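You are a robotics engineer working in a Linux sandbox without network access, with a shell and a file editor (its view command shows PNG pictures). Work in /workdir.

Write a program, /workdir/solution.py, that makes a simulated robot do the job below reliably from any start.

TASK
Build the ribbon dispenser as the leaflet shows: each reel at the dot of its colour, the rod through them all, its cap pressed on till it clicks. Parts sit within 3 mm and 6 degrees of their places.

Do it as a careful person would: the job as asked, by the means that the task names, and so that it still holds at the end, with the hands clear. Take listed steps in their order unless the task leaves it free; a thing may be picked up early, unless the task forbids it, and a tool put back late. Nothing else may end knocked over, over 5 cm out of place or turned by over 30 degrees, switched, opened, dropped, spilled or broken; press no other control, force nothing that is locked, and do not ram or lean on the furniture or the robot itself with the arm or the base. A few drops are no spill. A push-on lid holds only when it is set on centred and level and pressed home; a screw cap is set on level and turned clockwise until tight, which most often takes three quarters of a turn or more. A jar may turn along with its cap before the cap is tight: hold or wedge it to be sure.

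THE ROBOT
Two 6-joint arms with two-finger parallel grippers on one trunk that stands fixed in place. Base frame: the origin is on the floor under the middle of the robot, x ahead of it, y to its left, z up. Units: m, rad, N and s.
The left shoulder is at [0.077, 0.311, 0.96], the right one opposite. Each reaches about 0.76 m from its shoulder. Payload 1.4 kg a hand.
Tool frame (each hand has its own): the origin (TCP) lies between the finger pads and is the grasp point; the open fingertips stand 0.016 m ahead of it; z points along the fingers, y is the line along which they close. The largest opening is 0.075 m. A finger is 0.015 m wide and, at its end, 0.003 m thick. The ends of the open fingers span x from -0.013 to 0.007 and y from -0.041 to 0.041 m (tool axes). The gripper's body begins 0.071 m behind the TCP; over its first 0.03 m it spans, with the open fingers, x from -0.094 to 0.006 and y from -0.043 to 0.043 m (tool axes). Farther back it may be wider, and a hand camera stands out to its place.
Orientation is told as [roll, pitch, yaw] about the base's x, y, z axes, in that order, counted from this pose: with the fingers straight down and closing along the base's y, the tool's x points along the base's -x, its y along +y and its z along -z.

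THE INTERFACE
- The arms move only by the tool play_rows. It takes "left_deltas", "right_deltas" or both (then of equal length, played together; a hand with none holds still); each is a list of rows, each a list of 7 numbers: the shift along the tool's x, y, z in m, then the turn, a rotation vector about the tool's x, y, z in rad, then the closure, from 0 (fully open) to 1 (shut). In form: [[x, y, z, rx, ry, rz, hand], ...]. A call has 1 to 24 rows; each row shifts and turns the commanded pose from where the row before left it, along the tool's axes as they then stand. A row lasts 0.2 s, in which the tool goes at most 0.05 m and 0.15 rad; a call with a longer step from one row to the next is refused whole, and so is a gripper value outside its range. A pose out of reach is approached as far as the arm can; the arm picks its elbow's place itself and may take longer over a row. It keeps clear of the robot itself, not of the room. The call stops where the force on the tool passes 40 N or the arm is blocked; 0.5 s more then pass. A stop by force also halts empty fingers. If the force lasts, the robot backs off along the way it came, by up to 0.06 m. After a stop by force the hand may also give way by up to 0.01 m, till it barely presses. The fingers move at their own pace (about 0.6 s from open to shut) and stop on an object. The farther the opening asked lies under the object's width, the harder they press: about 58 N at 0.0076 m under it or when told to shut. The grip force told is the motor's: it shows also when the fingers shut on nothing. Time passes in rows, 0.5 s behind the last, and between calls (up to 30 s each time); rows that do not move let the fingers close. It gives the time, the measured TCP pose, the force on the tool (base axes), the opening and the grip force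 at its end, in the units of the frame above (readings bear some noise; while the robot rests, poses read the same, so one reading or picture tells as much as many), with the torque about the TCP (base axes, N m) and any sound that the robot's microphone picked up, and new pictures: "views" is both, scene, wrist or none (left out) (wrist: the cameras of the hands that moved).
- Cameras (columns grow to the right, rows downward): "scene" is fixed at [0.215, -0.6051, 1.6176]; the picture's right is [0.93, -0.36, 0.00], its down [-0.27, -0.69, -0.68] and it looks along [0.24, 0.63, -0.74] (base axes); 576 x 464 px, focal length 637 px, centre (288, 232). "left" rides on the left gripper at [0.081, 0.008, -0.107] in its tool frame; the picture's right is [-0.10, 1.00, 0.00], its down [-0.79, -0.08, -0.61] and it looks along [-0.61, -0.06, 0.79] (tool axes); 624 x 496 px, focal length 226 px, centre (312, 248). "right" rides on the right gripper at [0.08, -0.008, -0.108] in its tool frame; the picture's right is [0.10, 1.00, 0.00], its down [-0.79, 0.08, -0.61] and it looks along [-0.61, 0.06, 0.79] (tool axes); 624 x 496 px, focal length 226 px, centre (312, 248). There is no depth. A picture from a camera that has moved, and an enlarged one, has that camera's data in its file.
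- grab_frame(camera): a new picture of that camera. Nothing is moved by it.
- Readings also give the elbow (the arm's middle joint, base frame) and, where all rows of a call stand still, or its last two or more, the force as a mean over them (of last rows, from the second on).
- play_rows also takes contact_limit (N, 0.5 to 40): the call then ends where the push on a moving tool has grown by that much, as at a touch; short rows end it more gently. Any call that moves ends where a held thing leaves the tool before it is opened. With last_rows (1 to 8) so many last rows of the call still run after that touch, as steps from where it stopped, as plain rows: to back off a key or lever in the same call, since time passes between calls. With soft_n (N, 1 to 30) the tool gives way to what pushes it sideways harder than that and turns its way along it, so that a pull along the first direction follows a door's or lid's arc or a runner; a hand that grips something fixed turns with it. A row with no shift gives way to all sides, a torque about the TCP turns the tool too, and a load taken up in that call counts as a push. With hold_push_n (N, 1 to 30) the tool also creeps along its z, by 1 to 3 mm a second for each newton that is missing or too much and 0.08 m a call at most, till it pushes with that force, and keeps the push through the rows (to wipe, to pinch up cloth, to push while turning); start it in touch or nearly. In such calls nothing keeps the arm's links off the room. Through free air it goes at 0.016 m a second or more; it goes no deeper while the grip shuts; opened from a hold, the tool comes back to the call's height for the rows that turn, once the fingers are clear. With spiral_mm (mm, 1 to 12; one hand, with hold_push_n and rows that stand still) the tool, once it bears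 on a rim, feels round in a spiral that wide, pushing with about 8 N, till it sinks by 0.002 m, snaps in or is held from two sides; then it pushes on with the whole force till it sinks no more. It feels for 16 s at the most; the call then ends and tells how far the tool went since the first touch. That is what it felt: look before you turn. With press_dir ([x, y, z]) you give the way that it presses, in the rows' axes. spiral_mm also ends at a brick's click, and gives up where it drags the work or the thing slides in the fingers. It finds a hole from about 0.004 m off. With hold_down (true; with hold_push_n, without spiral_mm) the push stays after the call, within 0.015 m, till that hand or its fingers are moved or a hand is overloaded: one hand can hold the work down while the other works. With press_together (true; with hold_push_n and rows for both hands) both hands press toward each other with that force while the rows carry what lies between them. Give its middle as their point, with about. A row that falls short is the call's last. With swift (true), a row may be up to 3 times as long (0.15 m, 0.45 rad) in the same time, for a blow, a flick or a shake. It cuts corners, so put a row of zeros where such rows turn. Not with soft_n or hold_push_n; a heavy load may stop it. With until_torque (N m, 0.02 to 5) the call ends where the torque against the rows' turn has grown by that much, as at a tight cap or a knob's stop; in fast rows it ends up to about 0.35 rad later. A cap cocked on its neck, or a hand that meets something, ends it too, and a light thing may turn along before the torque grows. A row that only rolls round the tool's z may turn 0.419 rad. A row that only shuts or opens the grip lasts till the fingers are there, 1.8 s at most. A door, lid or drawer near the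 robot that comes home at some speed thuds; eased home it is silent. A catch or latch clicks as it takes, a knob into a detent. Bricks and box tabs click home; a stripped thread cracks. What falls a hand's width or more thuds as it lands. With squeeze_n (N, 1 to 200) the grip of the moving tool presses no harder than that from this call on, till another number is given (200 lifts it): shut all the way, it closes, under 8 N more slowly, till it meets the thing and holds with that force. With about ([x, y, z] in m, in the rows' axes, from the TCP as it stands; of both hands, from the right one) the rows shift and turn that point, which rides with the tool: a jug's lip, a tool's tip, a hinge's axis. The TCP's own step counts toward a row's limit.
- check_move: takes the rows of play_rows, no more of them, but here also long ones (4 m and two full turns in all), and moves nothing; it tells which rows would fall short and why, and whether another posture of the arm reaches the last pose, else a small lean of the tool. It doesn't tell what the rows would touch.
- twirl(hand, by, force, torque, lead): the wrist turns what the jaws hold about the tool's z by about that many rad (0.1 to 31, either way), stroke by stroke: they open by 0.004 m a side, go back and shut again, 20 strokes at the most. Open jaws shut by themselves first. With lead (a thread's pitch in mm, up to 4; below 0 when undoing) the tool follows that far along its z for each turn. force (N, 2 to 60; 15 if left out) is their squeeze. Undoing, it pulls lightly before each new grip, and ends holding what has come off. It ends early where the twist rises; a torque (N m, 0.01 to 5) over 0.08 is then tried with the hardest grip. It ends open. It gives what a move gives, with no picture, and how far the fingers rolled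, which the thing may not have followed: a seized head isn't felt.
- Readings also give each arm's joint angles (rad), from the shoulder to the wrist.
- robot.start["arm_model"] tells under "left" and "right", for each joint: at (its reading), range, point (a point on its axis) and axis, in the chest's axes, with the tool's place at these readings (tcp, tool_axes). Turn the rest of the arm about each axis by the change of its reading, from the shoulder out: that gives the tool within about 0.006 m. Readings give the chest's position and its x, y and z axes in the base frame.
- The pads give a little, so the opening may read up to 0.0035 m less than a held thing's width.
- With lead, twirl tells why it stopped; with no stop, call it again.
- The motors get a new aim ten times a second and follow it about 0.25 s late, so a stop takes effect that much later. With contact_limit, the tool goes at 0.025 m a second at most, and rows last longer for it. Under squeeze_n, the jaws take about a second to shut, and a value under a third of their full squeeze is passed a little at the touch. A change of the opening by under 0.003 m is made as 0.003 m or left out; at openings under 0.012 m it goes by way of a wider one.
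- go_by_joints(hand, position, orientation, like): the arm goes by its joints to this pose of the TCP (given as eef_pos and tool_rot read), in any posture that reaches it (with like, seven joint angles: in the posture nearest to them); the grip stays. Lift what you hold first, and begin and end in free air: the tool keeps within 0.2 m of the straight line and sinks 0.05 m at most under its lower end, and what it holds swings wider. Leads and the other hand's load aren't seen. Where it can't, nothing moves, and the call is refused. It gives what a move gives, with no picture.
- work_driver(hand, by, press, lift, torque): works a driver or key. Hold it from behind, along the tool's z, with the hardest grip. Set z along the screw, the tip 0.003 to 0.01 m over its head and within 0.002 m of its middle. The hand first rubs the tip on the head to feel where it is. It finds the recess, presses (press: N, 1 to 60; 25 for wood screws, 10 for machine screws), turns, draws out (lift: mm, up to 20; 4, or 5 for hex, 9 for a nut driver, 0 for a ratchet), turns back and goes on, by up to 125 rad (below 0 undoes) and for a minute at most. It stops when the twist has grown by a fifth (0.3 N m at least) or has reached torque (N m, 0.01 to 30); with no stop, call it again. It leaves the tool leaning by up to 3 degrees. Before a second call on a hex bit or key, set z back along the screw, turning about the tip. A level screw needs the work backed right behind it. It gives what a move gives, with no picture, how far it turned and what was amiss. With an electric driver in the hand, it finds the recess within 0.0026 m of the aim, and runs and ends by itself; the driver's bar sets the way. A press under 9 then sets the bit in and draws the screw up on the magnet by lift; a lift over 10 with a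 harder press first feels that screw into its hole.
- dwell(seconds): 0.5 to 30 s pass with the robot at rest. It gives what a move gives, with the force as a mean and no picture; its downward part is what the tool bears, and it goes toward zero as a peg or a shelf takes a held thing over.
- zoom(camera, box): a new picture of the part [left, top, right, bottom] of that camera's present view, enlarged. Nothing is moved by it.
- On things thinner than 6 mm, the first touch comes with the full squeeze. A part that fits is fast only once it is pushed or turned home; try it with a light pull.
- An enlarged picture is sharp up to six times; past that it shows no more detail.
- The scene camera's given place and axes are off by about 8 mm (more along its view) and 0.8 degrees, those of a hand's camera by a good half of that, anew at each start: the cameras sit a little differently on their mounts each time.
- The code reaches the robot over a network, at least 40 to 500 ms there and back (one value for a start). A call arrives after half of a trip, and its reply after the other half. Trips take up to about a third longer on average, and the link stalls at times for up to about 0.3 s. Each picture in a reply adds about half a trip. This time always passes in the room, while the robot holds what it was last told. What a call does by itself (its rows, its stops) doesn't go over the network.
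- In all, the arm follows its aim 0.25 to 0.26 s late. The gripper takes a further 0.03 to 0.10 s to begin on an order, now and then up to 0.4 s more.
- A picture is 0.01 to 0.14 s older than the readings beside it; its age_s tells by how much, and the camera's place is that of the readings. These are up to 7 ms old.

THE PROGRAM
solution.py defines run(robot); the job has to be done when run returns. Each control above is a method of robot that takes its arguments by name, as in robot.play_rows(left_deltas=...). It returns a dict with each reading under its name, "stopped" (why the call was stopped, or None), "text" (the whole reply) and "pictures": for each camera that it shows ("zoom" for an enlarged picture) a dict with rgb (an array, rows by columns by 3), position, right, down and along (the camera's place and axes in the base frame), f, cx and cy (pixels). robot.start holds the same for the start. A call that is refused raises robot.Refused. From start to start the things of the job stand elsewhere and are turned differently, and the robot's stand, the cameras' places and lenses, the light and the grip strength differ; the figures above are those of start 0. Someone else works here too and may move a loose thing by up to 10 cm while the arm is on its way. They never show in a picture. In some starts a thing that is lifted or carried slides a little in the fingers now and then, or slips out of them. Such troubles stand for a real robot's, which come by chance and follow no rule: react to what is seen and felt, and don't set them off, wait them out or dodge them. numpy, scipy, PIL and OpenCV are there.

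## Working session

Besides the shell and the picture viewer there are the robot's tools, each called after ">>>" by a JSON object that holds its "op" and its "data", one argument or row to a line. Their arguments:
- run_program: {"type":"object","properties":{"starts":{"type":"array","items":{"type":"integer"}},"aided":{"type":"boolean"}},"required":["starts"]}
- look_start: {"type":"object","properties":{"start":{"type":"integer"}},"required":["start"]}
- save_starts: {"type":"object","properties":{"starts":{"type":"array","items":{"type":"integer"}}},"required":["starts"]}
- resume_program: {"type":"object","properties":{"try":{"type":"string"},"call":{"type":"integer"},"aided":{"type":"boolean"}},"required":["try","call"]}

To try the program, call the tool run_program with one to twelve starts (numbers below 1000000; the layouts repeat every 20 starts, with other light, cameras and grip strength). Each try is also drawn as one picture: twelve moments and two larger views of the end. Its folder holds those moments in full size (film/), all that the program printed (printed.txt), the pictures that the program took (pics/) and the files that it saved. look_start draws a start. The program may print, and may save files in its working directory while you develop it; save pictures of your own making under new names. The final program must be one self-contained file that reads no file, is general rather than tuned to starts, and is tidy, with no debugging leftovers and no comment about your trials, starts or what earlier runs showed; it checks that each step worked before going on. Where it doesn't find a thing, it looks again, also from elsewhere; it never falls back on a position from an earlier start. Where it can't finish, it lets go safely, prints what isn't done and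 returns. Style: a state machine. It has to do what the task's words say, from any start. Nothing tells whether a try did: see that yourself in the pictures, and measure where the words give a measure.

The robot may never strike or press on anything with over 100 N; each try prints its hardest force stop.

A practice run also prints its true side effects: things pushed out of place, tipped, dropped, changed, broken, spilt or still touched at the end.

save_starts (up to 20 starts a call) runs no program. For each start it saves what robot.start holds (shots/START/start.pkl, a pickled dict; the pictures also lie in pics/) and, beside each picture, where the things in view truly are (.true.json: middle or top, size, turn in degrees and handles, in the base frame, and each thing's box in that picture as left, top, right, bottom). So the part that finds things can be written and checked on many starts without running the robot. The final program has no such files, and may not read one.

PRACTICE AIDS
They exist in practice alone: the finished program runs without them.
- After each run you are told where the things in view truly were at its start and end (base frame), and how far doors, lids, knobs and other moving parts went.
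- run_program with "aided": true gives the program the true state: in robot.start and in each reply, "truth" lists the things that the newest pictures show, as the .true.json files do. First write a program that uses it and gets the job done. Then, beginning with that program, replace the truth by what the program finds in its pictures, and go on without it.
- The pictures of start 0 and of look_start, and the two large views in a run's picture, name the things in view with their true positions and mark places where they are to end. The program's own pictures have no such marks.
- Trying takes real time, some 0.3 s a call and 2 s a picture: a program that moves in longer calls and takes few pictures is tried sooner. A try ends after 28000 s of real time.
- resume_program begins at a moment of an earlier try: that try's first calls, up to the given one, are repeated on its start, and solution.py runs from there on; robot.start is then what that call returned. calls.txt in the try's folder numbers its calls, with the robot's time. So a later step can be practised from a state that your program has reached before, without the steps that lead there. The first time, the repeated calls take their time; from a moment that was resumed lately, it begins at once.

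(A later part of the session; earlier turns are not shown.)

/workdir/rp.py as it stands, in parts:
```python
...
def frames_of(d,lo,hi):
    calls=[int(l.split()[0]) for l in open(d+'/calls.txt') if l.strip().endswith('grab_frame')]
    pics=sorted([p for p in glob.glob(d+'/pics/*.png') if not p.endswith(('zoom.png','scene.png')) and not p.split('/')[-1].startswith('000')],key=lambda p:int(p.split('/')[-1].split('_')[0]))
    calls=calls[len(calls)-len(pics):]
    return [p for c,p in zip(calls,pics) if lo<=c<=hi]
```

>>> {"op": "run_program", "data": {
  "starts": [60,61,62,63,64,65,66,67,68,69,70,71]
}}

```text
start 60: the program ran to its end; ended at 1200 s after 825 calls; force stops 0; side effects: none; picture: runs/060_start60/film.png
truly, at the start (base frame, m): dispenser cradle middle [0.587, 0.017, 0.755], turned 78.0 degrees; end board middle [0.64, 0.24, 0.773], turned -90.0 degrees; end board middle [0.64, -0.14, 0.773], turned -90.0 degrees; divider middle [0.455, -0.14, 0.767], turned -90.0 degrees; divider middle [0.455, -0.195, 0.767], turned -90.0 degrees; divider middle [0.455, -0.25, 0.767], turned -90.0 degrees; divider middle [0.55, -0.17, 0.767], turned -90.0 degrees; divider middle [0.55, -0.225, 0.767], turned -90.0 degrees; red satin reel middle [0.55, 0.302, 0.765], turned -180.0 degrees; orange satin reel middle [0.455, 0.24, 0.765], turned -180.0 degrees; yellow satin reel middle [0.55, 0.364, 0.765], turned -180.0 degrees; green satin reel middle [0.455, 0.364, 0.765], turned -180.0 degrees; blue satin reel middle [0.55, 0.24, 0.765], turned -180.0 degrees; purple satin reel middle [0.455, 0.302, 0.765], turned -180.0 degrees; reel rod middle [0.455, 0.055, 0.756], turned -90.0 degrees; rod cap middle [0.64, -0.23, 0.749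], turned 90.0 degrees
truly, at the end (base frame, m): dispenser cradle middle [0.536, 0.013, 0.755], turned -89.0 degrees; end board middle [0.534, 0.118, 0.787], turned -89.0 degrees; end board middle [0.54, -0.091, 0.787], turned -89.0 degrees; divider middle [0.539, -0.055, 0.781], turned -89.0 degrees; divider middle [0.537, -0.021, 0.781], turned -89.0 degrees; divider middle [0.537, 0.013, 0.781], turned -89.0 degrees; divider middle [0.536, 0.048, 0.781], turned -89.0 degrees; divider middle [0.535, 0.082, 0.781], turned -89.0 degrees; red satin reel middle [0.534, 0.099, 0.782], turned 1.0 degrees; orange satin reel middle [0.535, 0.065, 0.783], turned 1.0 degrees; yellow satin reel middle [0.536, 0.031, 0.783], turned 1.0 degrees; green satin reel middle [0.537, -0.002, 0.782], turned 1.0 degrees; blue satin reel middle [0.538, -0.04, 0.782], turned 1.0 degrees; purple satin reel middle [0.539, -0.073, 0.783], turned 1.0 degrees; reel rod middle [0.538, 0.018, 0.782], turned 1.0 degrees; rod cap middle [0.541, -0.108, 0.782], turned -179.0 degrees
Setback: no hand can take the cap as it lies.
The dispenser is built.

start 61: the program ran to its end; ended at 984 s after 680 calls; force stops 0; side effects: none; picture: runs/060_start61/film.png
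truly, at the start (base frame, m): dispenser cradle middle [0.526, 0.102, 0.755], turned 14.0 degrees; end board middle [0.54, 0.24, 0.773], turned -90.0 degrees; end board middle [0.54, -0.14, 0.773], turned -90.0 degrees; divider middle [0.355, -0.14, 0.767], turned -90.0 degrees; divider middle [0.355, -0.195, 0.767], turned -90.0 degrees; divider middle [0.355, -0.25, 0.767], turned -90.0 degrees; divider middle [0.45, -0.17, 0.767], turned -90.0 degrees; divider middle [0.45, -0.225, 0.767], turned -90.0 degrees; red satin reel middle [0.45, 0.302, 0.765], turned 180.0 degrees; orange satin reel middle [0.355, 0.24, 0.765], turned 180.0 degrees; yellow satin reel middle [0.45, 0.364, 0.765], turned 180.0 degrees; green satin reel middle [0.355, 0.364, 0.765], turned 180.0 degrees; blue satin reel middle [0.45, 0.24, 0.765], turned 180.0 degrees; purple satin reel middle [0.355, 0.302, 0.765], turned 180.0 degrees; reel rod middle [0.355, 0.055, 0.756], turned -90.0 degrees; rod cap middle [0.54, -0.23, 0.749], turned 90.0 degrees
truly, at the end (base frame, m): dispenser cradle middle [0.444, 0.019, 0.755], turned -91.0 degrees; end board middle [0.446, 0.123, 0.787], turned -91.0 degrees; end board middle [0.442, -0.085, 0.787], turned -91.0 degrees; divider middle [0.442, -0.049, 0.781], turned -91.0 degrees; divider middle [0.443, -0.015, 0.781], turned -91.0 degrees; divider middle [0.444, 0.019, 0.781], turned -91.0 degrees; divider middle [0.445, 0.054, 0.781], turned -91.0 degrees; divider middle [0.445, 0.088, 0.781], turned -91.0 degrees; red satin reel middle [0.445, 0.106, 0.783], turned -1.0 degrees; orange satin reel middle [0.445, 0.071, 0.782], turned -132.0 degrees; yellow satin reel middle [0.444, 0.038, 0.783], turned 179.0 degrees; green satin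 reel middle [0.443, 0.003, 0.783], turned -1.0 degrees; blue satin reel middle [0.443, -0.031, 0.782], turned -161.0 degrees; purple satin reel middle [0.442, -0.068, 0.782], turned -1.0 degrees; reel rod middle [0.445, 0.024, 0.782], turned 179.0 degrees; rod cap middle [0.442, -0.102, 0.782], turned 178.0 degrees
The dispenser is built.

start 62: the program ran to its end; ended at 847 s after 539 calls; force stops 0; side effects: none; picture: runs/060_start62/film.png
truly, at the start (base frame, m): dispenser cradle middle [0.431, 0.014, 0.755], turned -42.0 degrees; end board middle [0.44, 0.24, 0.773], turned -90.0 degrees; end board middle [0.44, -0.14, 0.773], turned -90.0 degrees; divider middle [0.255, -0.14, 0.767], turned -90.0 degrees; divider middle [0.255, -0.195, 0.767], turned -90.0 degrees; divider middle [0.255, -0.25, 0.767], turned -90.0 degrees; divider middle [0.35, -0.17, 0.767], turned -90.0 degrees; divider middle [0.35, -0.225, 0.767], turned -90.0 degrees; red satin reel middle [0.35, 0.302, 0.765], turned 180.0 degrees; orange satin reel middle [0.255, 0.24, 0.765], turned 180.0 degrees; yellow satin reel middle [0.35, 0.364, 0.765], turned 180.0 degrees; green satin reel middle [0.255, 0.364, 0.765], turned 180.0 degrees; blue satin reel middle [0.35, 0.24, 0.765], turned 180.0 degrees; purple satin reel middle [0.255, 0.302, 0.765], turned 180.0 degrees; reel rod middle [0.255, 0.055, 0.756], turned -90.0 degrees; rod cap middle [0.44, -0.23, 0.749], turned 90.0 degrees
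truly, at the end (base frame, m): dispenser cradle middle [0.349, 0.02, 0.755], turned -90.0 degrees; end board middle [0.349, 0.124, 0.787], turned -90.0 degrees; end board middle [0.349, -0.085, 0.787], turned -90.0 degrees; divider middle [0.349, -0.048, 0.781], turned -90.0 degrees; divider middle [0.349, -0.014, 0.781], turned -90.0 degrees; divider middle [0.349, 0.02, 0.781], turned -90.0 degrees; divider middle [0.348, 0.054, 0.781], turned -90.0 degrees; divider middle [0.349, 0.089, 0.781], turned -90.0 degrees; red satin reel middle [0.349, 0.105, 0.783], turned 0.0 degrees; orange satin reel middle [0.349, 0.072, 0.782], turned -95.0 degrees; yellow satin reel middle [0.349, 0.038, 0.783], turned 0.0 degrees; green satin reel middle [0.349, 0.002, 0.783], turned 0.0 degrees; blue satin reel middle [0.349, -0.032, 0.783], turned 0.0 degrees; purple satin reel middle [0.348, -0.067, 0.783], turned 180.0 degrees; reel rod middle [0.349, 0.025, 0.782], turned 0.0 degrees; rod cap middle [0.35, -0.101, 0.782], turned 180.0 degrees
The dispenser is built.

start 63: the program ran to its end; ended at 1071 s after 697 calls; force stops 0; side effects: none; picture: runs/060_start63/film.png
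truly, at the start (base frame, m): dispenser cradle middle [0.531, 0.042, 0.755], turned 55.0 degrees; end board middle [0.54, 0.24, 0.773], turned -90.0 degrees; end board middle [0.54, -0.14, 0.773], turned -90.0 degrees; divider middle [0.355, -0.14, 0.767], turned -90.0 degrees; divider middle [0.355, -0.195, 0.767], turned -90.0 degrees; divider middle [0.355, -0.25, 0.767], turned -90.0 degrees; divider middle [0.45, -0.17, 0.767], turned -90.0 degrees; divider middle [0.45, -0.225, 0.767], turned -90.0 degrees; red satin reel middle [0.45, 0.302, 0.765], turned 180.0 degrees; orange satin reel middle [0.355, 0.24, 0.765], turned 180.0 degrees; yellow satin reel middle [0.45, 0.364, 0.765], turned 180.0 degrees; green satin reel middle [0.355, 0.364, 0.765], turned 180.0 degrees; blue satin reel middle [0.45, 0.24, 0.765], turned 180.0 degrees; purple satin reel middle [0.355, 0.302, 0.765], turned 180.0 degrees; reel rod middle [0.355, 0.055, 0.756], turned -90.0 degrees; rod cap middle [0.54, -0.23, 0.749], turned 90.0 degrees
truly, at the end (base frame, m): dispenser cradle middle [0.445, 0.012, 0.755], turned -91.0 degrees; end board middle [0.448, 0.116, 0.787], turned -91.0 degrees; end board middle [0.443, -0.092, 0.787], turned -91.0 degrees; divider middle [0.444, -0.056, 0.781], turned -91.0 degrees; divider middle [0.444, -0.022, 0.781], turned -91.0 degrees; divider middle [0.445, 0.012, 0.781], turned -91.0 degrees; divider middle [0.446, 0.047, 0.781], turned -91.0 degrees; divider middle [0.446, 0.081, 0.781], turned -91.0 degrees; red satin reel middle [0.447, 0.098, 0.782], turned 179.0 degrees; orange satin reel middle [0.446, 0.063, 0.782], turned -127.0 degrees; yellow satin reel middle [0.446, 0.029, 0.783], turned 179.0 degrees; green satin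 reel middle [0.445, -0.007, 0.782], turned 179.0 degrees; blue satin reel middle [0.444, -0.038, 0.782], turned -1.0 degrees; purple satin reel middle [0.443, -0.075, 0.783], turned -1.0 degrees; reel rod middle [0.447, 0.016, 0.782], turned -2.0 degrees; rod cap middle [0.443, -0.109, 0.782], turned 178.0 degrees
The dispenser is built.

start 64: the program ran to its end; ended at 871 s after 621 calls; force stops 0; side effects: none; picture: runs/060_start64/film.png
truly, at the start (base frame, m): dispenser cradle middle [0.391, 0.021, 0.755], turned 77.0 degrees; end board middle [0.44, 0.24, 0.773], turned -90.0 degrees; end board middle [0.44, -0.14, 0.773], turned -90.0 degrees; divider middle [0.255, -0.14, 0.767], turned -90.0 degrees; divider middle [0.255, -0.195, 0.767], turned -90.0 degrees; divider middle [0.255, -0.25, 0.767], turned -90.0 degrees; divider middle [0.35, -0.17, 0.767], turned -90.0 degrees; divider middle [0.35, -0.225, 0.767], turned -90.0 degrees; red satin reel middle [0.35, 0.302, 0.765], turned 180.0 degrees; orange satin reel middle [0.255, 0.24, 0.765], turned 180.0 degrees; yellow satin reel middle [0.35, 0.364, 0.765], turned 180.0 degrees; green satin reel middle [0.255, 0.364, 0.765], turned 180.0 degrees; blue satin reel middle [0.35, 0.24, 0.765], turned 180.0 degrees; purple satin reel middle [0.255, 0.302, 0.765], turned 180.0 degrees; reel rod middle [0.255, 0.055, 0.756], turned -90.0 degrees; rod cap middle [0.44, -0.23, 0.749], turned 90.0 degrees
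truly, at the end (base frame, m): dispenser cradle middle [0.375, 0.03, 0.755], turned -92.0 degrees; end board middle [0.377, 0.134, 0.787], turned -92.0 degrees; end board middle [0.372, -0.075, 0.787], turned -92.0 degrees; divider middle [0.372, -0.039, 0.781], turned -92.0 degrees; divider middle [0.374, -0.005, 0.781], turned -92.0 degrees; divider middle [0.375, 0.03, 0.781], turned -92.0 degrees; divider middle [0.375, 0.064, 0.781], turned -92.0 degrees; divider middle [0.377, 0.098, 0.781], turned -92.0 degrees; red satin reel middle [0.377, 0.116, 0.783], turned -2.0 degrees; orange satin reel middle [0.376, 0.081, 0.782], turned -78.0 degrees; yellow satin reel middle [0.375, 0.046, 0.783], turned -2.0 degrees; green satin reel middle [0.374, 0.013, 0.782], turned 178.0 degrees; blue satin reel middle [0.373, -0.021, 0.783], turned -2.0 degrees; purple satin reel middle [0.372, -0.054, 0.783], turned 178.0 degrees; reel rod middle [0.374, 0.035, 0.782], turned -2.0 degrees; rod cap middle [0.371, -0.091, 0.782], turned 176.0 degrees
The dispenser is built.

start 65: the program ran to its end; ended at 980 s after 669 calls; force stops 0; side effects: none; picture: runs/060_start65/film.png
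truly, at the start (base frame, m): dispenser cradle middle [0.515, 0.045, 0.755], turned -145.0 degrees; end board middle [0.54, 0.24, 0.773], turned -90.0 degrees; end board middle [0.54, -0.14, 0.773], turned -90.0 degrees; divider middle [0.355, -0.14, 0.767], turned -90.0 degrees; divider middle [0.355, -0.195, 0.767], turned -90.0 degrees; divider middle [0.355, -0.25, 0.767], turned -90.0 degrees; divider middle [0.45, -0.17, 0.767], turned -90.0 degrees; divider middle [0.45, -0.225, 0.767], turned -90.0 degrees; red satin reel middle [0.45, 0.302, 0.765], turned 180.0 degrees; orange satin reel middle [0.355, 0.24, 0.765], turned 180.0 degrees; yellow satin reel middle [0.45, 0.364, 0.765], turned 180.0 degrees; green satin reel middle [0.355, 0.364, 0.765], turned 180.0 degrees; blue satin reel middle [0.45, 0.24, 0.765], turned 180.0 degrees; purple satin reel middle [0.355, 0.302, 0.765], turned 180.0 degrees; reel rod middle [0.355, 0.055, 0.756], turned -90.0 degrees; rod cap middle [0.54, -0.23, 0.749], turned 90.0 degrees
truly, at the end (base frame, m): dispenser cradle middle [0.438, 0.014, 0.755], turned -90.0 degrees; end board middle [0.438, 0.118, 0.787], turned -90.0 degrees; end board middle [0.439, -0.09, 0.787], turned -89.0 degrees; divider middle [0.439, -0.055, 0.781], turned -90.0 degrees; divider middle [0.438, -0.02, 0.781], turned -89.0 degrees; divider middle [0.438, 0.014, 0.781], turned -90.0 degrees; divider middle [0.437, 0.049, 0.781], turned -90.0 degrees; divider middle [0.437, 0.083, 0.781], turned -90.0 degrees; red satin reel middle [0.437, 0.1, 0.783], turned -180.0 degrees; orange satin reel middle [0.438, 0.065, 0.782], turned -180.0 degrees; yellow satin reel middle [0.438, 0.029, 0.783], turned 0.0 degrees; green satin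 reel middle [0.438, -0.003, 0.782], turned 0.0 degrees; blue satin reel middle [0.438, -0.036, 0.783], turned 0.0 degrees; purple satin reel middle [0.439, -0.071, 0.783], turned 0.0 degrees; reel rod middle [0.438, 0.02, 0.782], turned 0.0 degrees; rod cap middle [0.439, -0.106, 0.782], turned 0.0 degrees
The dispenser is built.

start 66: the program ran to its end; ended at 929 s after 629 calls; force stops 0; side effects: none; picture: runs/060_start66/film.png
truly, at the start (base frame, m): dispenser cradle middle [0.473, -0.021, 0.755], turned 14.0 degrees; end board middle [0.49, 0.24, 0.773], turned -90.0 degrees; end board middle [0.49, -0.14, 0.773], turned -90.0 degrees; divider middle [0.305, -0.14, 0.767], turned -90.0 degrees; divider middle [0.305, -0.195, 0.767], turned -90.0 degrees; divider middle [0.305, -0.25, 0.767], turned -90.0 degrees; divider middle [0.4, -0.17, 0.767], turned -90.0 degrees; divider middle [0.4, -0.225, 0.767], turned -90.0 degrees; red satin reel middle [0.4, 0.302, 0.765], turned -180.0 degrees; orange satin reel middle [0.305, 0.24, 0.765], turned -180.0 degrees; yellow satin reel middle [0.4, 0.364, 0.765], turned -180.0 degrees; green satin reel middle [0.305, 0.364, 0.765], turned -180.0 degrees; blue satin reel middle [0.4, 0.24, 0.765], turned -180.0 degrees; purple satin reel middle [0.305, 0.302, 0.765], turned -180.0 degrees; reel rod middle [0.305, 0.055, 0.756], turned -90.0 degrees; rod cap middle [0.49, -0.23, 0.749], turned 90.0 degrees
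truly, at the end (base frame, m): dispenser cradle middle [0.39, 0.016, 0.755], turned -91.0 degrees; end board middle [0.392, 0.12, 0.787], turned -91.0 degrees; end board middle [0.388, -0.088, 0.787], turned -91.0 degrees; divider middle [0.388, -0.052, 0.781], turned -91.0 degrees; divider middle [0.389, -0.018, 0.781], turned -91.0 degrees; divider middle [0.39, 0.016, 0.781], turned -91.0 degrees; divider middle [0.39, 0.051, 0.781], turned -91.0 degrees; divider middle [0.391, 0.085, 0.781], turned -91.0 degrees; red satin reel middle [0.391, 0.103, 0.783], turned 179.0 degrees; orange satin reel middle [0.391, 0.068, 0.782], turned -121.0 degrees; yellow satin reel middle [0.39, 0.032, 0.782], turned 179.0 degrees; green satin reel middle [0.389, 0.0, 0.783], turned 179.0 degrees; blue satin reel middle [0.389, -0.035, 0.783], turned 179.0 degrees; purple satin reel middle [0.388, -0.07, 0.783], turned -1.0 degrees; reel rod middle [0.391, 0.021, 0.782], turned 179.0 degrees; rod cap middle [0.388, -0.105, 0.782], turned 178.0 degrees
The dispenser is built.

start 67: the program ran to its end; ended at 939 s after 675 calls; force stops 0; side effects: none; picture: runs/060_start67/film.png
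truly, at the start (base frame, m): dispenser cradle middle [0.513, -0.006, 0.755], turned -21.0 degrees; end board middle [0.54, 0.19, 0.773], turned -90.0 degrees; end board middle [0.54, -0.19, 0.773], turned -90.0 degrees; divider middle [0.355, -0.19, 0.767], turned -90.0 degrees; divider middle [0.355, -0.245, 0.767], turned -90.0 degrees; divider middle [0.355, -0.3, 0.767], turned -90.0 degrees; divider middle [0.45, -0.22, 0.767], turned -90.0 degrees; divider middle [0.45, -0.275, 0.767], turned -90.0 degrees; red satin reel middle [0.45, 0.252, 0.765], turned 180.0 degrees; orange satin reel middle [0.355, 0.19, 0.765], turned 180.0 degrees; yellow satin reel middle [0.45, 0.314, 0.765], turned 180.0 degrees; green satin reel middle [0.355, 0.314, 0.765], turned 180.0 degrees; blue satin reel middle [0.45, 0.19, 0.765], turned 180.0 degrees; purple satin reel middle [0.355, 0.252, 0.765], turned 180.0 degrees; reel rod middle [0.355, 0.005, 0.756], turned -90.0 degrees; rod cap middle [0.54, -0.28, 0.749], turned 90.0 degrees
truly, at the end (base frame, m): dispenser cradle middle [0.441, -0.013, 0.755], turned -93.0 degrees; end board middle [0.446, 0.091, 0.787], turned -93.0 degrees; end board middle [0.437, -0.117, 0.787], turned -92.0 degrees; divider middle [0.438, -0.082, 0.781], turned -93.0 degrees; divider middle [0.44, -0.048, 0.781], turned -93.0 degrees; divider middle [0.441, -0.014, 0.781], turned -93.0 degrees; divider middle [0.443, 0.021, 0.781], turned -92.0 degrees; divider middle [0.444, 0.055, 0.781], turned -93.0 degrees; red satin reel middle [0.445, 0.072, 0.782], turned -127.0 degrees; orange satin reel middle [0.443, 0.037, 0.782], turned 178.0 degrees; yellow satin reel middle [0.442, 0.004, 0.783], turned -3.0 degrees; green satin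 reel middle [0.44, -0.029, 0.783], turned -3.0 degrees; blue satin reel middle [0.439, -0.065, 0.783], turned -3.0 degrees; purple satin reel middle [0.437, -0.101, 0.783], turned -3.0 degrees; reel rod middle [0.442, -0.008, 0.782], turned 177.0 degrees; rod cap middle [0.436, -0.134, 0.782], turned -2.0 degrees
Setback: the left hand was stopped on its way.
Setback: the red reel has slipped out of the fingers.
The dispenser is built.

start 68: the program ran to its end; ended at 898 s after 608 calls; force stops 0; side effects: none; picture: runs/060_start68/film.png
truly, at the start (base frame, m): dispenser cradle middle [0.416, 0.002, 0.755], turned 87.0 degrees; end board middle [0.44, 0.19, 0.773], turned -90.0 degrees; end board middle [0.44, -0.19, 0.773], turned -90.0 degrees; divider middle [0.255, -0.19, 0.767], turned -90.0 degrees; divider middle [0.255, -0.245, 0.767], turned -90.0 degrees; divider middle [0.255, -0.3, 0.767], turned -90.0 degrees; divider middle [0.35, -0.22, 0.767], turned -90.0 degrees; divider middle [0.35, -0.275, 0.767], turned -90.0 degrees; red satin reel middle [0.35, 0.252, 0.765], turned 180.0 degrees; orange satin reel middle [0.255, 0.19, 0.765], turned 180.0 degrees; yellow satin reel middle [0.35, 0.314, 0.765], turned 180.0 degrees; green satin reel middle [0.255, 0.314, 0.765], turned 180.0 degrees; blue satin reel middle [0.35, 0.19, 0.765], turned 180.0 degrees; purple satin reel middle [0.255, 0.252, 0.765], turned 180.0 degrees; reel rod middle [0.255, 0.005, 0.756], turned -90.0 degrees; rod cap middle [0.44, -0.28, 0.749], turned 90.0 degrees
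truly, at the end (base frame, m): dispenser cradle middle [0.338, -0.019, 0.755], turned -91.0 degrees; end board middle [0.339, 0.085, 0.787], turned -91.0 degrees; end board middle [0.337, -0.123, 0.787], turned -91.0 degrees; divider middle [0.337, -0.087, 0.781], turned -91.0 degrees; divider middle [0.338, -0.053, 0.781], turned -91.0 degrees; divider middle [0.339, -0.018, 0.781], turned -91.0 degrees; divider middle [0.339, 0.016, 0.781], turned -91.0 degrees; divider middle [0.339, 0.05, 0.781], turned -91.0 degrees; red satin reel middle [0.339, 0.068, 0.783], turned -1.0 degrees; orange satin reel middle [0.339, 0.033, 0.782], turned -79.0 degrees; yellow satin reel middle [0.339, -0.002, 0.782], turned -81.0 degrees; green satin reel middle [0.338, -0.036, 0.782], turned -31.0 degrees; blue satin reel middle [0.338, -0.07, 0.783], turned 179.0 degrees; purple satin reel middle [0.337, -0.105, 0.782], turned -1.0 degrees; reel rod middle [0.338, -0.015, 0.782], turned 179.0 degrees; rod cap middle [0.336, -0.14, 0.782], turned 179.0 degrees
The dispenser is built.

start 69: the program ran to its end; ended at 998 s after 668 calls; force stops 0; side effects: none; picture: runs/060_start69/film.png
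truly, at the start (base frame, m): dispenser cradle middle [0.463, 0.055, 0.755], turned 106.0 degrees; end board middle [0.44, 0.24, 0.773], turned -90.0 degrees; end board middle [0.44, -0.14, 0.773], turned -90.0 degrees; divider middle [0.255, -0.14, 0.767], turned -90.0 degrees; divider middle [0.255, -0.195, 0.767], turned -90.0 degrees; divider middle [0.255, -0.25, 0.767], turned -90.0 degrees; divider middle [0.35, -0.17, 0.767], turned -90.0 degrees; divider middle [0.35, -0.225, 0.767], turned -90.0 degrees; red satin reel middle [0.35, 0.302, 0.765], turned 180.0 degrees; orange satin reel middle [0.255, 0.24, 0.765], turned 180.0 degrees; yellow satin reel middle [0.35, 0.364, 0.765], turned 180.0 degrees; green satin reel middle [0.255, 0.364, 0.765], turned 180.0 degrees; blue satin reel middle [0.35, 0.24, 0.765], turned 180.0 degrees; purple satin reel middle [0.255, 0.302, 0.765], turned 180.0 degrees; reel rod middle [0.255, 0.055, 0.756], turned -90.0 degrees; rod cap middle [0.44, -0.23, 0.749], turned 90.0 degrees
truly, at the end (base frame, m): dispenser cradle middle [0.36, 0.019, 0.755], turned -90.0 degrees; end board middle [0.36, 0.124, 0.787], turned -90.0 degrees; end board middle [0.36, -0.086, 0.787], turned -90.0 degrees; divider middle [0.36, -0.05, 0.781], turned -90.0 degrees; divider middle [0.36, -0.015, 0.781], turned -90.0 degrees; divider middle [0.36, 0.019, 0.781], turned -90.0 degrees; divider middle [0.36, 0.054, 0.781], turned -90.0 degrees; divider middle [0.361, 0.087, 0.781], turned -90.0 degrees; red satin reel middle [0.361, 0.105, 0.783], turned 0.0 degrees; orange satin reel middle [0.36, 0.07, 0.783], turned 0.0 degrees; yellow satin reel middle [0.36, 0.036, 0.782], turned 180.0 degrees; green satin reel middle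 [0.36, 0.002, 0.782], turned 180.0 degrees; blue satin reel middle [0.36, -0.034, 0.783], turned 180.0 degrees; purple satin reel middle [0.36, -0.069, 0.782], turned 180.0 degrees; reel rod middle [0.361, 0.025, 0.782], turned -180.0 degrees; rod cap middle [0.361, -0.101, 0.782], turned 180.0 degrees
The dispenser is built.

start 70: the program ran to its end; ended at 878 s after 578 calls; force stops 0; side effects: none; picture: runs/060_start70/film.png
truly, at the start (base frame, m): dispenser cradle middle [0.406, 0.005, 0.755], turned -82.0 degrees; end board middle [0.44, 0.19, 0.773], turned -90.0 degrees; end board middle [0.44, -0.19, 0.773], turned -90.0 degrees; divider middle [0.255, -0.19, 0.767], turned -90.0 degrees; divider middle [0.255, -0.245, 0.767], turned -90.0 degrees; divider middle [0.255, -0.3, 0.767], turned -90.0 degrees; divider middle [0.35, -0.22, 0.767], turned -90.0 degrees; divider middle [0.35, -0.275, 0.767], turned -90.0 degrees; red satin reel middle [0.35, 0.252, 0.765], turned 180.0 degrees; orange satin reel middle [0.255, 0.19, 0.765], turned 180.0 degrees; yellow satin reel middle [0.35, 0.314, 0.765], turned 180.0 degrees; green satin reel middle [0.255, 0.314, 0.765], turned 180.0 degrees; blue satin reel middle [0.35, 0.19, 0.765], turned 180.0 degrees; purple satin reel middle [0.255, 0.252, 0.765], turned 180.0 degrees; reel rod middle [0.255, 0.005, 0.756], turned -90.0 degrees; rod cap middle [0.44, -0.28, 0.749], turned 90.0 degrees
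truly, at the end (base frame, m): dispenser cradle middle [0.352, -0.021, 0.755], turned -90.0 degrees; end board middle [0.352, 0.083, 0.787], turned -90.0 degrees; end board middle [0.352, -0.126, 0.787], turned -90.0 degrees; divider middle [0.352, -0.09, 0.781], turned -90.0 degrees; divider middle [0.351, -0.056, 0.781], turned -90.0 degrees; divider middle [0.351, -0.021, 0.781], turned -90.0 degrees; divider middle [0.351, 0.013, 0.781], turned -90.0 degrees; divider middle [0.352, 0.047, 0.781], turned -90.0 degrees; red satin reel middle [0.351, 0.064, 0.782], turned -125.0 degrees; orange satin reel middle [0.351, 0.031, 0.782], turned -180.0 degrees; yellow satin reel middle [0.351, -0.004, 0.783], turned -180.0 degrees; green satin reel middle [0.352, -0.039, 0.783], turned -180.0 degrees; blue satin reel middle [0.352, -0.072, 0.783], turned -180.0 degrees; purple satin reel middle [0.352, -0.109, 0.782], turned 180.0 degrees; reel rod middle [0.353, -0.018, 0.782], turned 0.0 degrees; rod cap middle [0.353, -0.143, 0.782], turned 176.0 degrees
The dispenser is built.

start 71: the program ran to its end; ended at 951 s after 638 calls; force stops 0; side effects: none; picture: runs/060_start71/film.png
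truly, at the start (base frame, m): dispenser cradle middle [0.49, 0.012, 0.755], turned 92.0 degrees; end board middle [0.49, 0.24, 0.773], turned -90.0 degrees; end board middle [0.49, -0.14, 0.773], turned -90.0 degrees; divider middle [0.305, -0.14, 0.767], turned -90.0 degrees; divider middle [0.305, -0.195, 0.767], turned -90.0 degrees; divider middle [0.305, -0.25, 0.767], turned -90.0 degrees; divider middle [0.4, -0.17, 0.767], turned -90.0 degrees; divider middle [0.4, -0.225, 0.767], turned -90.0 degrees; red satin reel middle [0.4, 0.302, 0.765], turned 180.0 degrees; orange satin reel middle [0.305, 0.24, 0.765], turned 180.0 degrees; yellow satin reel middle [0.4, 0.364, 0.765], turned 180.0 degrees; green satin reel middle [0.305, 0.364, 0.765], turned 180.0 degrees; blue satin reel middle [0.4, 0.24, 0.765], turned 180.0 degrees; purple satin reel middle [0.305, 0.302, 0.765], turned 180.0 degrees; reel rod middle [0.305, 0.055, 0.756], turned -90.0 degrees; rod cap middle [0.49, -0.23, 0.749], turned 90.0 degrees
truly, at the end (base frame, m): dispenser cradle middle [0.392, 0.017, 0.755], turned -91.0 degrees; end board middle [0.394, 0.122, 0.787], turned -91.0 degrees; end board middle [0.39, -0.087, 0.787], turned -91.0 degrees; divider middle [0.39, -0.051, 0.781], turned -91.0 degrees; divider middle [0.391, -0.017, 0.781], turned -91.0 degrees; divider middle [0.392, 0.018, 0.781], turned -91.0 degrees; divider middle [0.392, 0.052, 0.781], turned -91.0 degrees; divider middle [0.393, 0.086, 0.781], turned -91.0 degrees; red satin reel middle [0.393, 0.101, 0.783], turned 179.0 degrees; orange satin reel middle [0.392, 0.068, 0.783], turned -1.0 degrees; yellow satin reel middle [0.392, 0.036, 0.783], turned -1.0 degrees; green satin reel middle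 [0.391, 0.0, 0.782], turned -126.0 degrees; blue satin reel middle [0.391, -0.035, 0.783], turned -1.0 degrees; purple satin reel middle [0.39, -0.068, 0.783], turned -1.0 degrees; reel rod middle [0.393, 0.021, 0.782], turned 179.0 degrees; rod cap middle [0.391, -0.105, 0.782], turned 0.0 degrees
The dispenser is built.
```

```bash
cd /workdir; cp solution.py solution_060.py; ls runs/060_start67 runs/060_start67/film; cat runs/060_start67/printed.txt; grep -n -i "stop\|left the\|slip" runs/060_start67/calls.txt | head; head -5 runs/060_start67/calls.txt
```

```text
runs/060_start67:
calls.txt
film
film.png
pics
printed.txt
solution.py

runs/060_start67/film:
00_0s.png
01_38s.png
02_65s.png
03_104s.png
04_178s.png
05_248s.png
06_309s.png
07_423s.png
08_581s.png
09_755s.png
10_839s.png
11_939s.png
Setback: the left hand was stopped on its way.
Setback: the red reel has slipped out of the fingers.
The dispenser is built.
1 3.1 s play_rows
2 5.5 s play_rows
3 8.9 s play_rows
4 10.3 s dwell
5 10.4 s grab_frame
```

View /workdir/runs/060_start67/film.png

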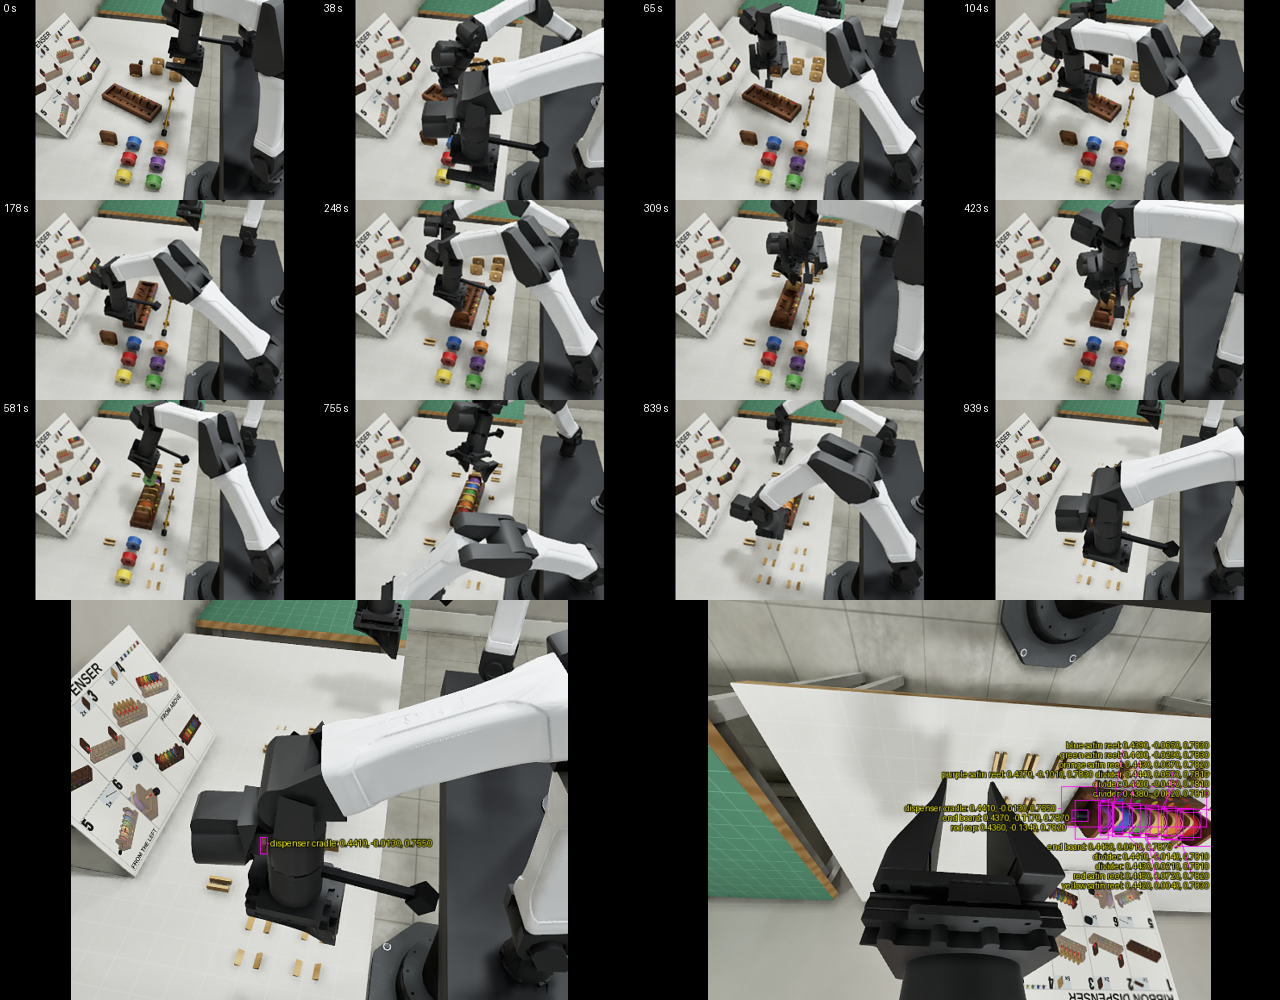

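```bash
cd /workdir && grep -n "grab_frame\|dwell" runs/060_start67/calls.txt | awk '$1+0>380' | head -30; cat > t2.py <<'EOF'
import sys
from rp import *
d=sys.argv[1]; lo,hi=int(sys.argv[2]),int(sys.argv[3])
calls=[(int(l.split()[0]),l.split()[-1]) for l in open(d+'/calls.txt') if l.split()[-1] in('zoom','grab_frame')]
pics=sorted([p for p in glob.glob(d+'/pics/*.png') if not p.split('/')[-1].startswith('000')],key=lambda p:int(p.split('/')[-1].split('_')[0]))
print(len(calls),len(pics))
sel=[(c,p) for (c,k),p in zip(calls,pics) if lo<=c<=hi]
ims=[]
for c,p in sel:
    im=cv2.resize(cv2.imread(p),(400,318)); cv2.putText(im,f'{c} {p.split("/")[-1]}',(5,18),0,.55,(0,255,255),2); ims.append(im)
while len(ims)%4: ims.append(np.zeros_like(ims[0]))
cv2.imwrite('v/seq.png',np.vstack([np.hstack(ims[i:i+4]) for i in range(0,len(ims),4)]))
print([c for c,_ in sel])
EOF
```

```text
389:389 581.4 s dwell
411:411 610.1 s dwell
413:413 612.6 s dwell
441:441 646.1 s dwell
448:448 655.8 s grab_frame
450:450 657.9 s grab_frame
452:452 660.1 s grab_frame
484:484 704.7 s dwell
486:486 707.4 s dwell
514:514 748.7 s dwell
563:563 803.9 s dwell
565:565 809.6 s dwell
567:567 812.6 s dwell
570:570 815.6 s dwell
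572:572 818.0 s dwell
574:574 820.3 s dwell
576:576 824.5 s dwell
578:578 826.8 s dwell
580:580 829.1 s dwell
582:582 831.5 s dwell
584:584 833.9 s dwell
588:588 838.2 s dwell
590:590 840.5 s dwell
592:592 842.9 s dwell
594:594 845.3 s dwell
597:597 849.0 s dwell
607:607 860.9 s dwell
661:661 927.4 s dwell
```

```bash
cd /workdir && python3 t2.py runs/060_start67 428 475; sed -n 430,460p runs/060_start67/calls.txt | tr '\n' ';'
```

```text
128 128
[430, 434, 445, 448, 450, 452, 456, 463, 471, 475]
430 630.3 s zoom;431 631.9 s play_rows;432 634.8 s play_rows;433 636.2 s play_rows;434 636.3 s zoom;435 637.6 s play_rows;436 638.6 s play_rows;437 640.0 s play_rows;438 641.6 s play_rows;439 643.0 s play_rows;440 644.8 s play_rows;441 646.1 s dwell;442 647.1 s play_rows;443 649.1 s play_rows;444 652.1 s play_rows;445 652.2 s zoom;446 654.6 s play_rows;447 655.7 s play_rows;448 655.8 s grab_frame;449 657.9 s play_rows;450 657.9 s grab_frame;451 660.0 s play_rows;452 660.1 s grab_frame;453 663.0 s play_rows;454 664.2 s play_rows;455 665.5 s play_rows;456 665.6 s zoom;457 667.0 s play_rows;458 668.4 s play_rows;459 670.1 s play_rows;460 671.5 s play_rows;
```

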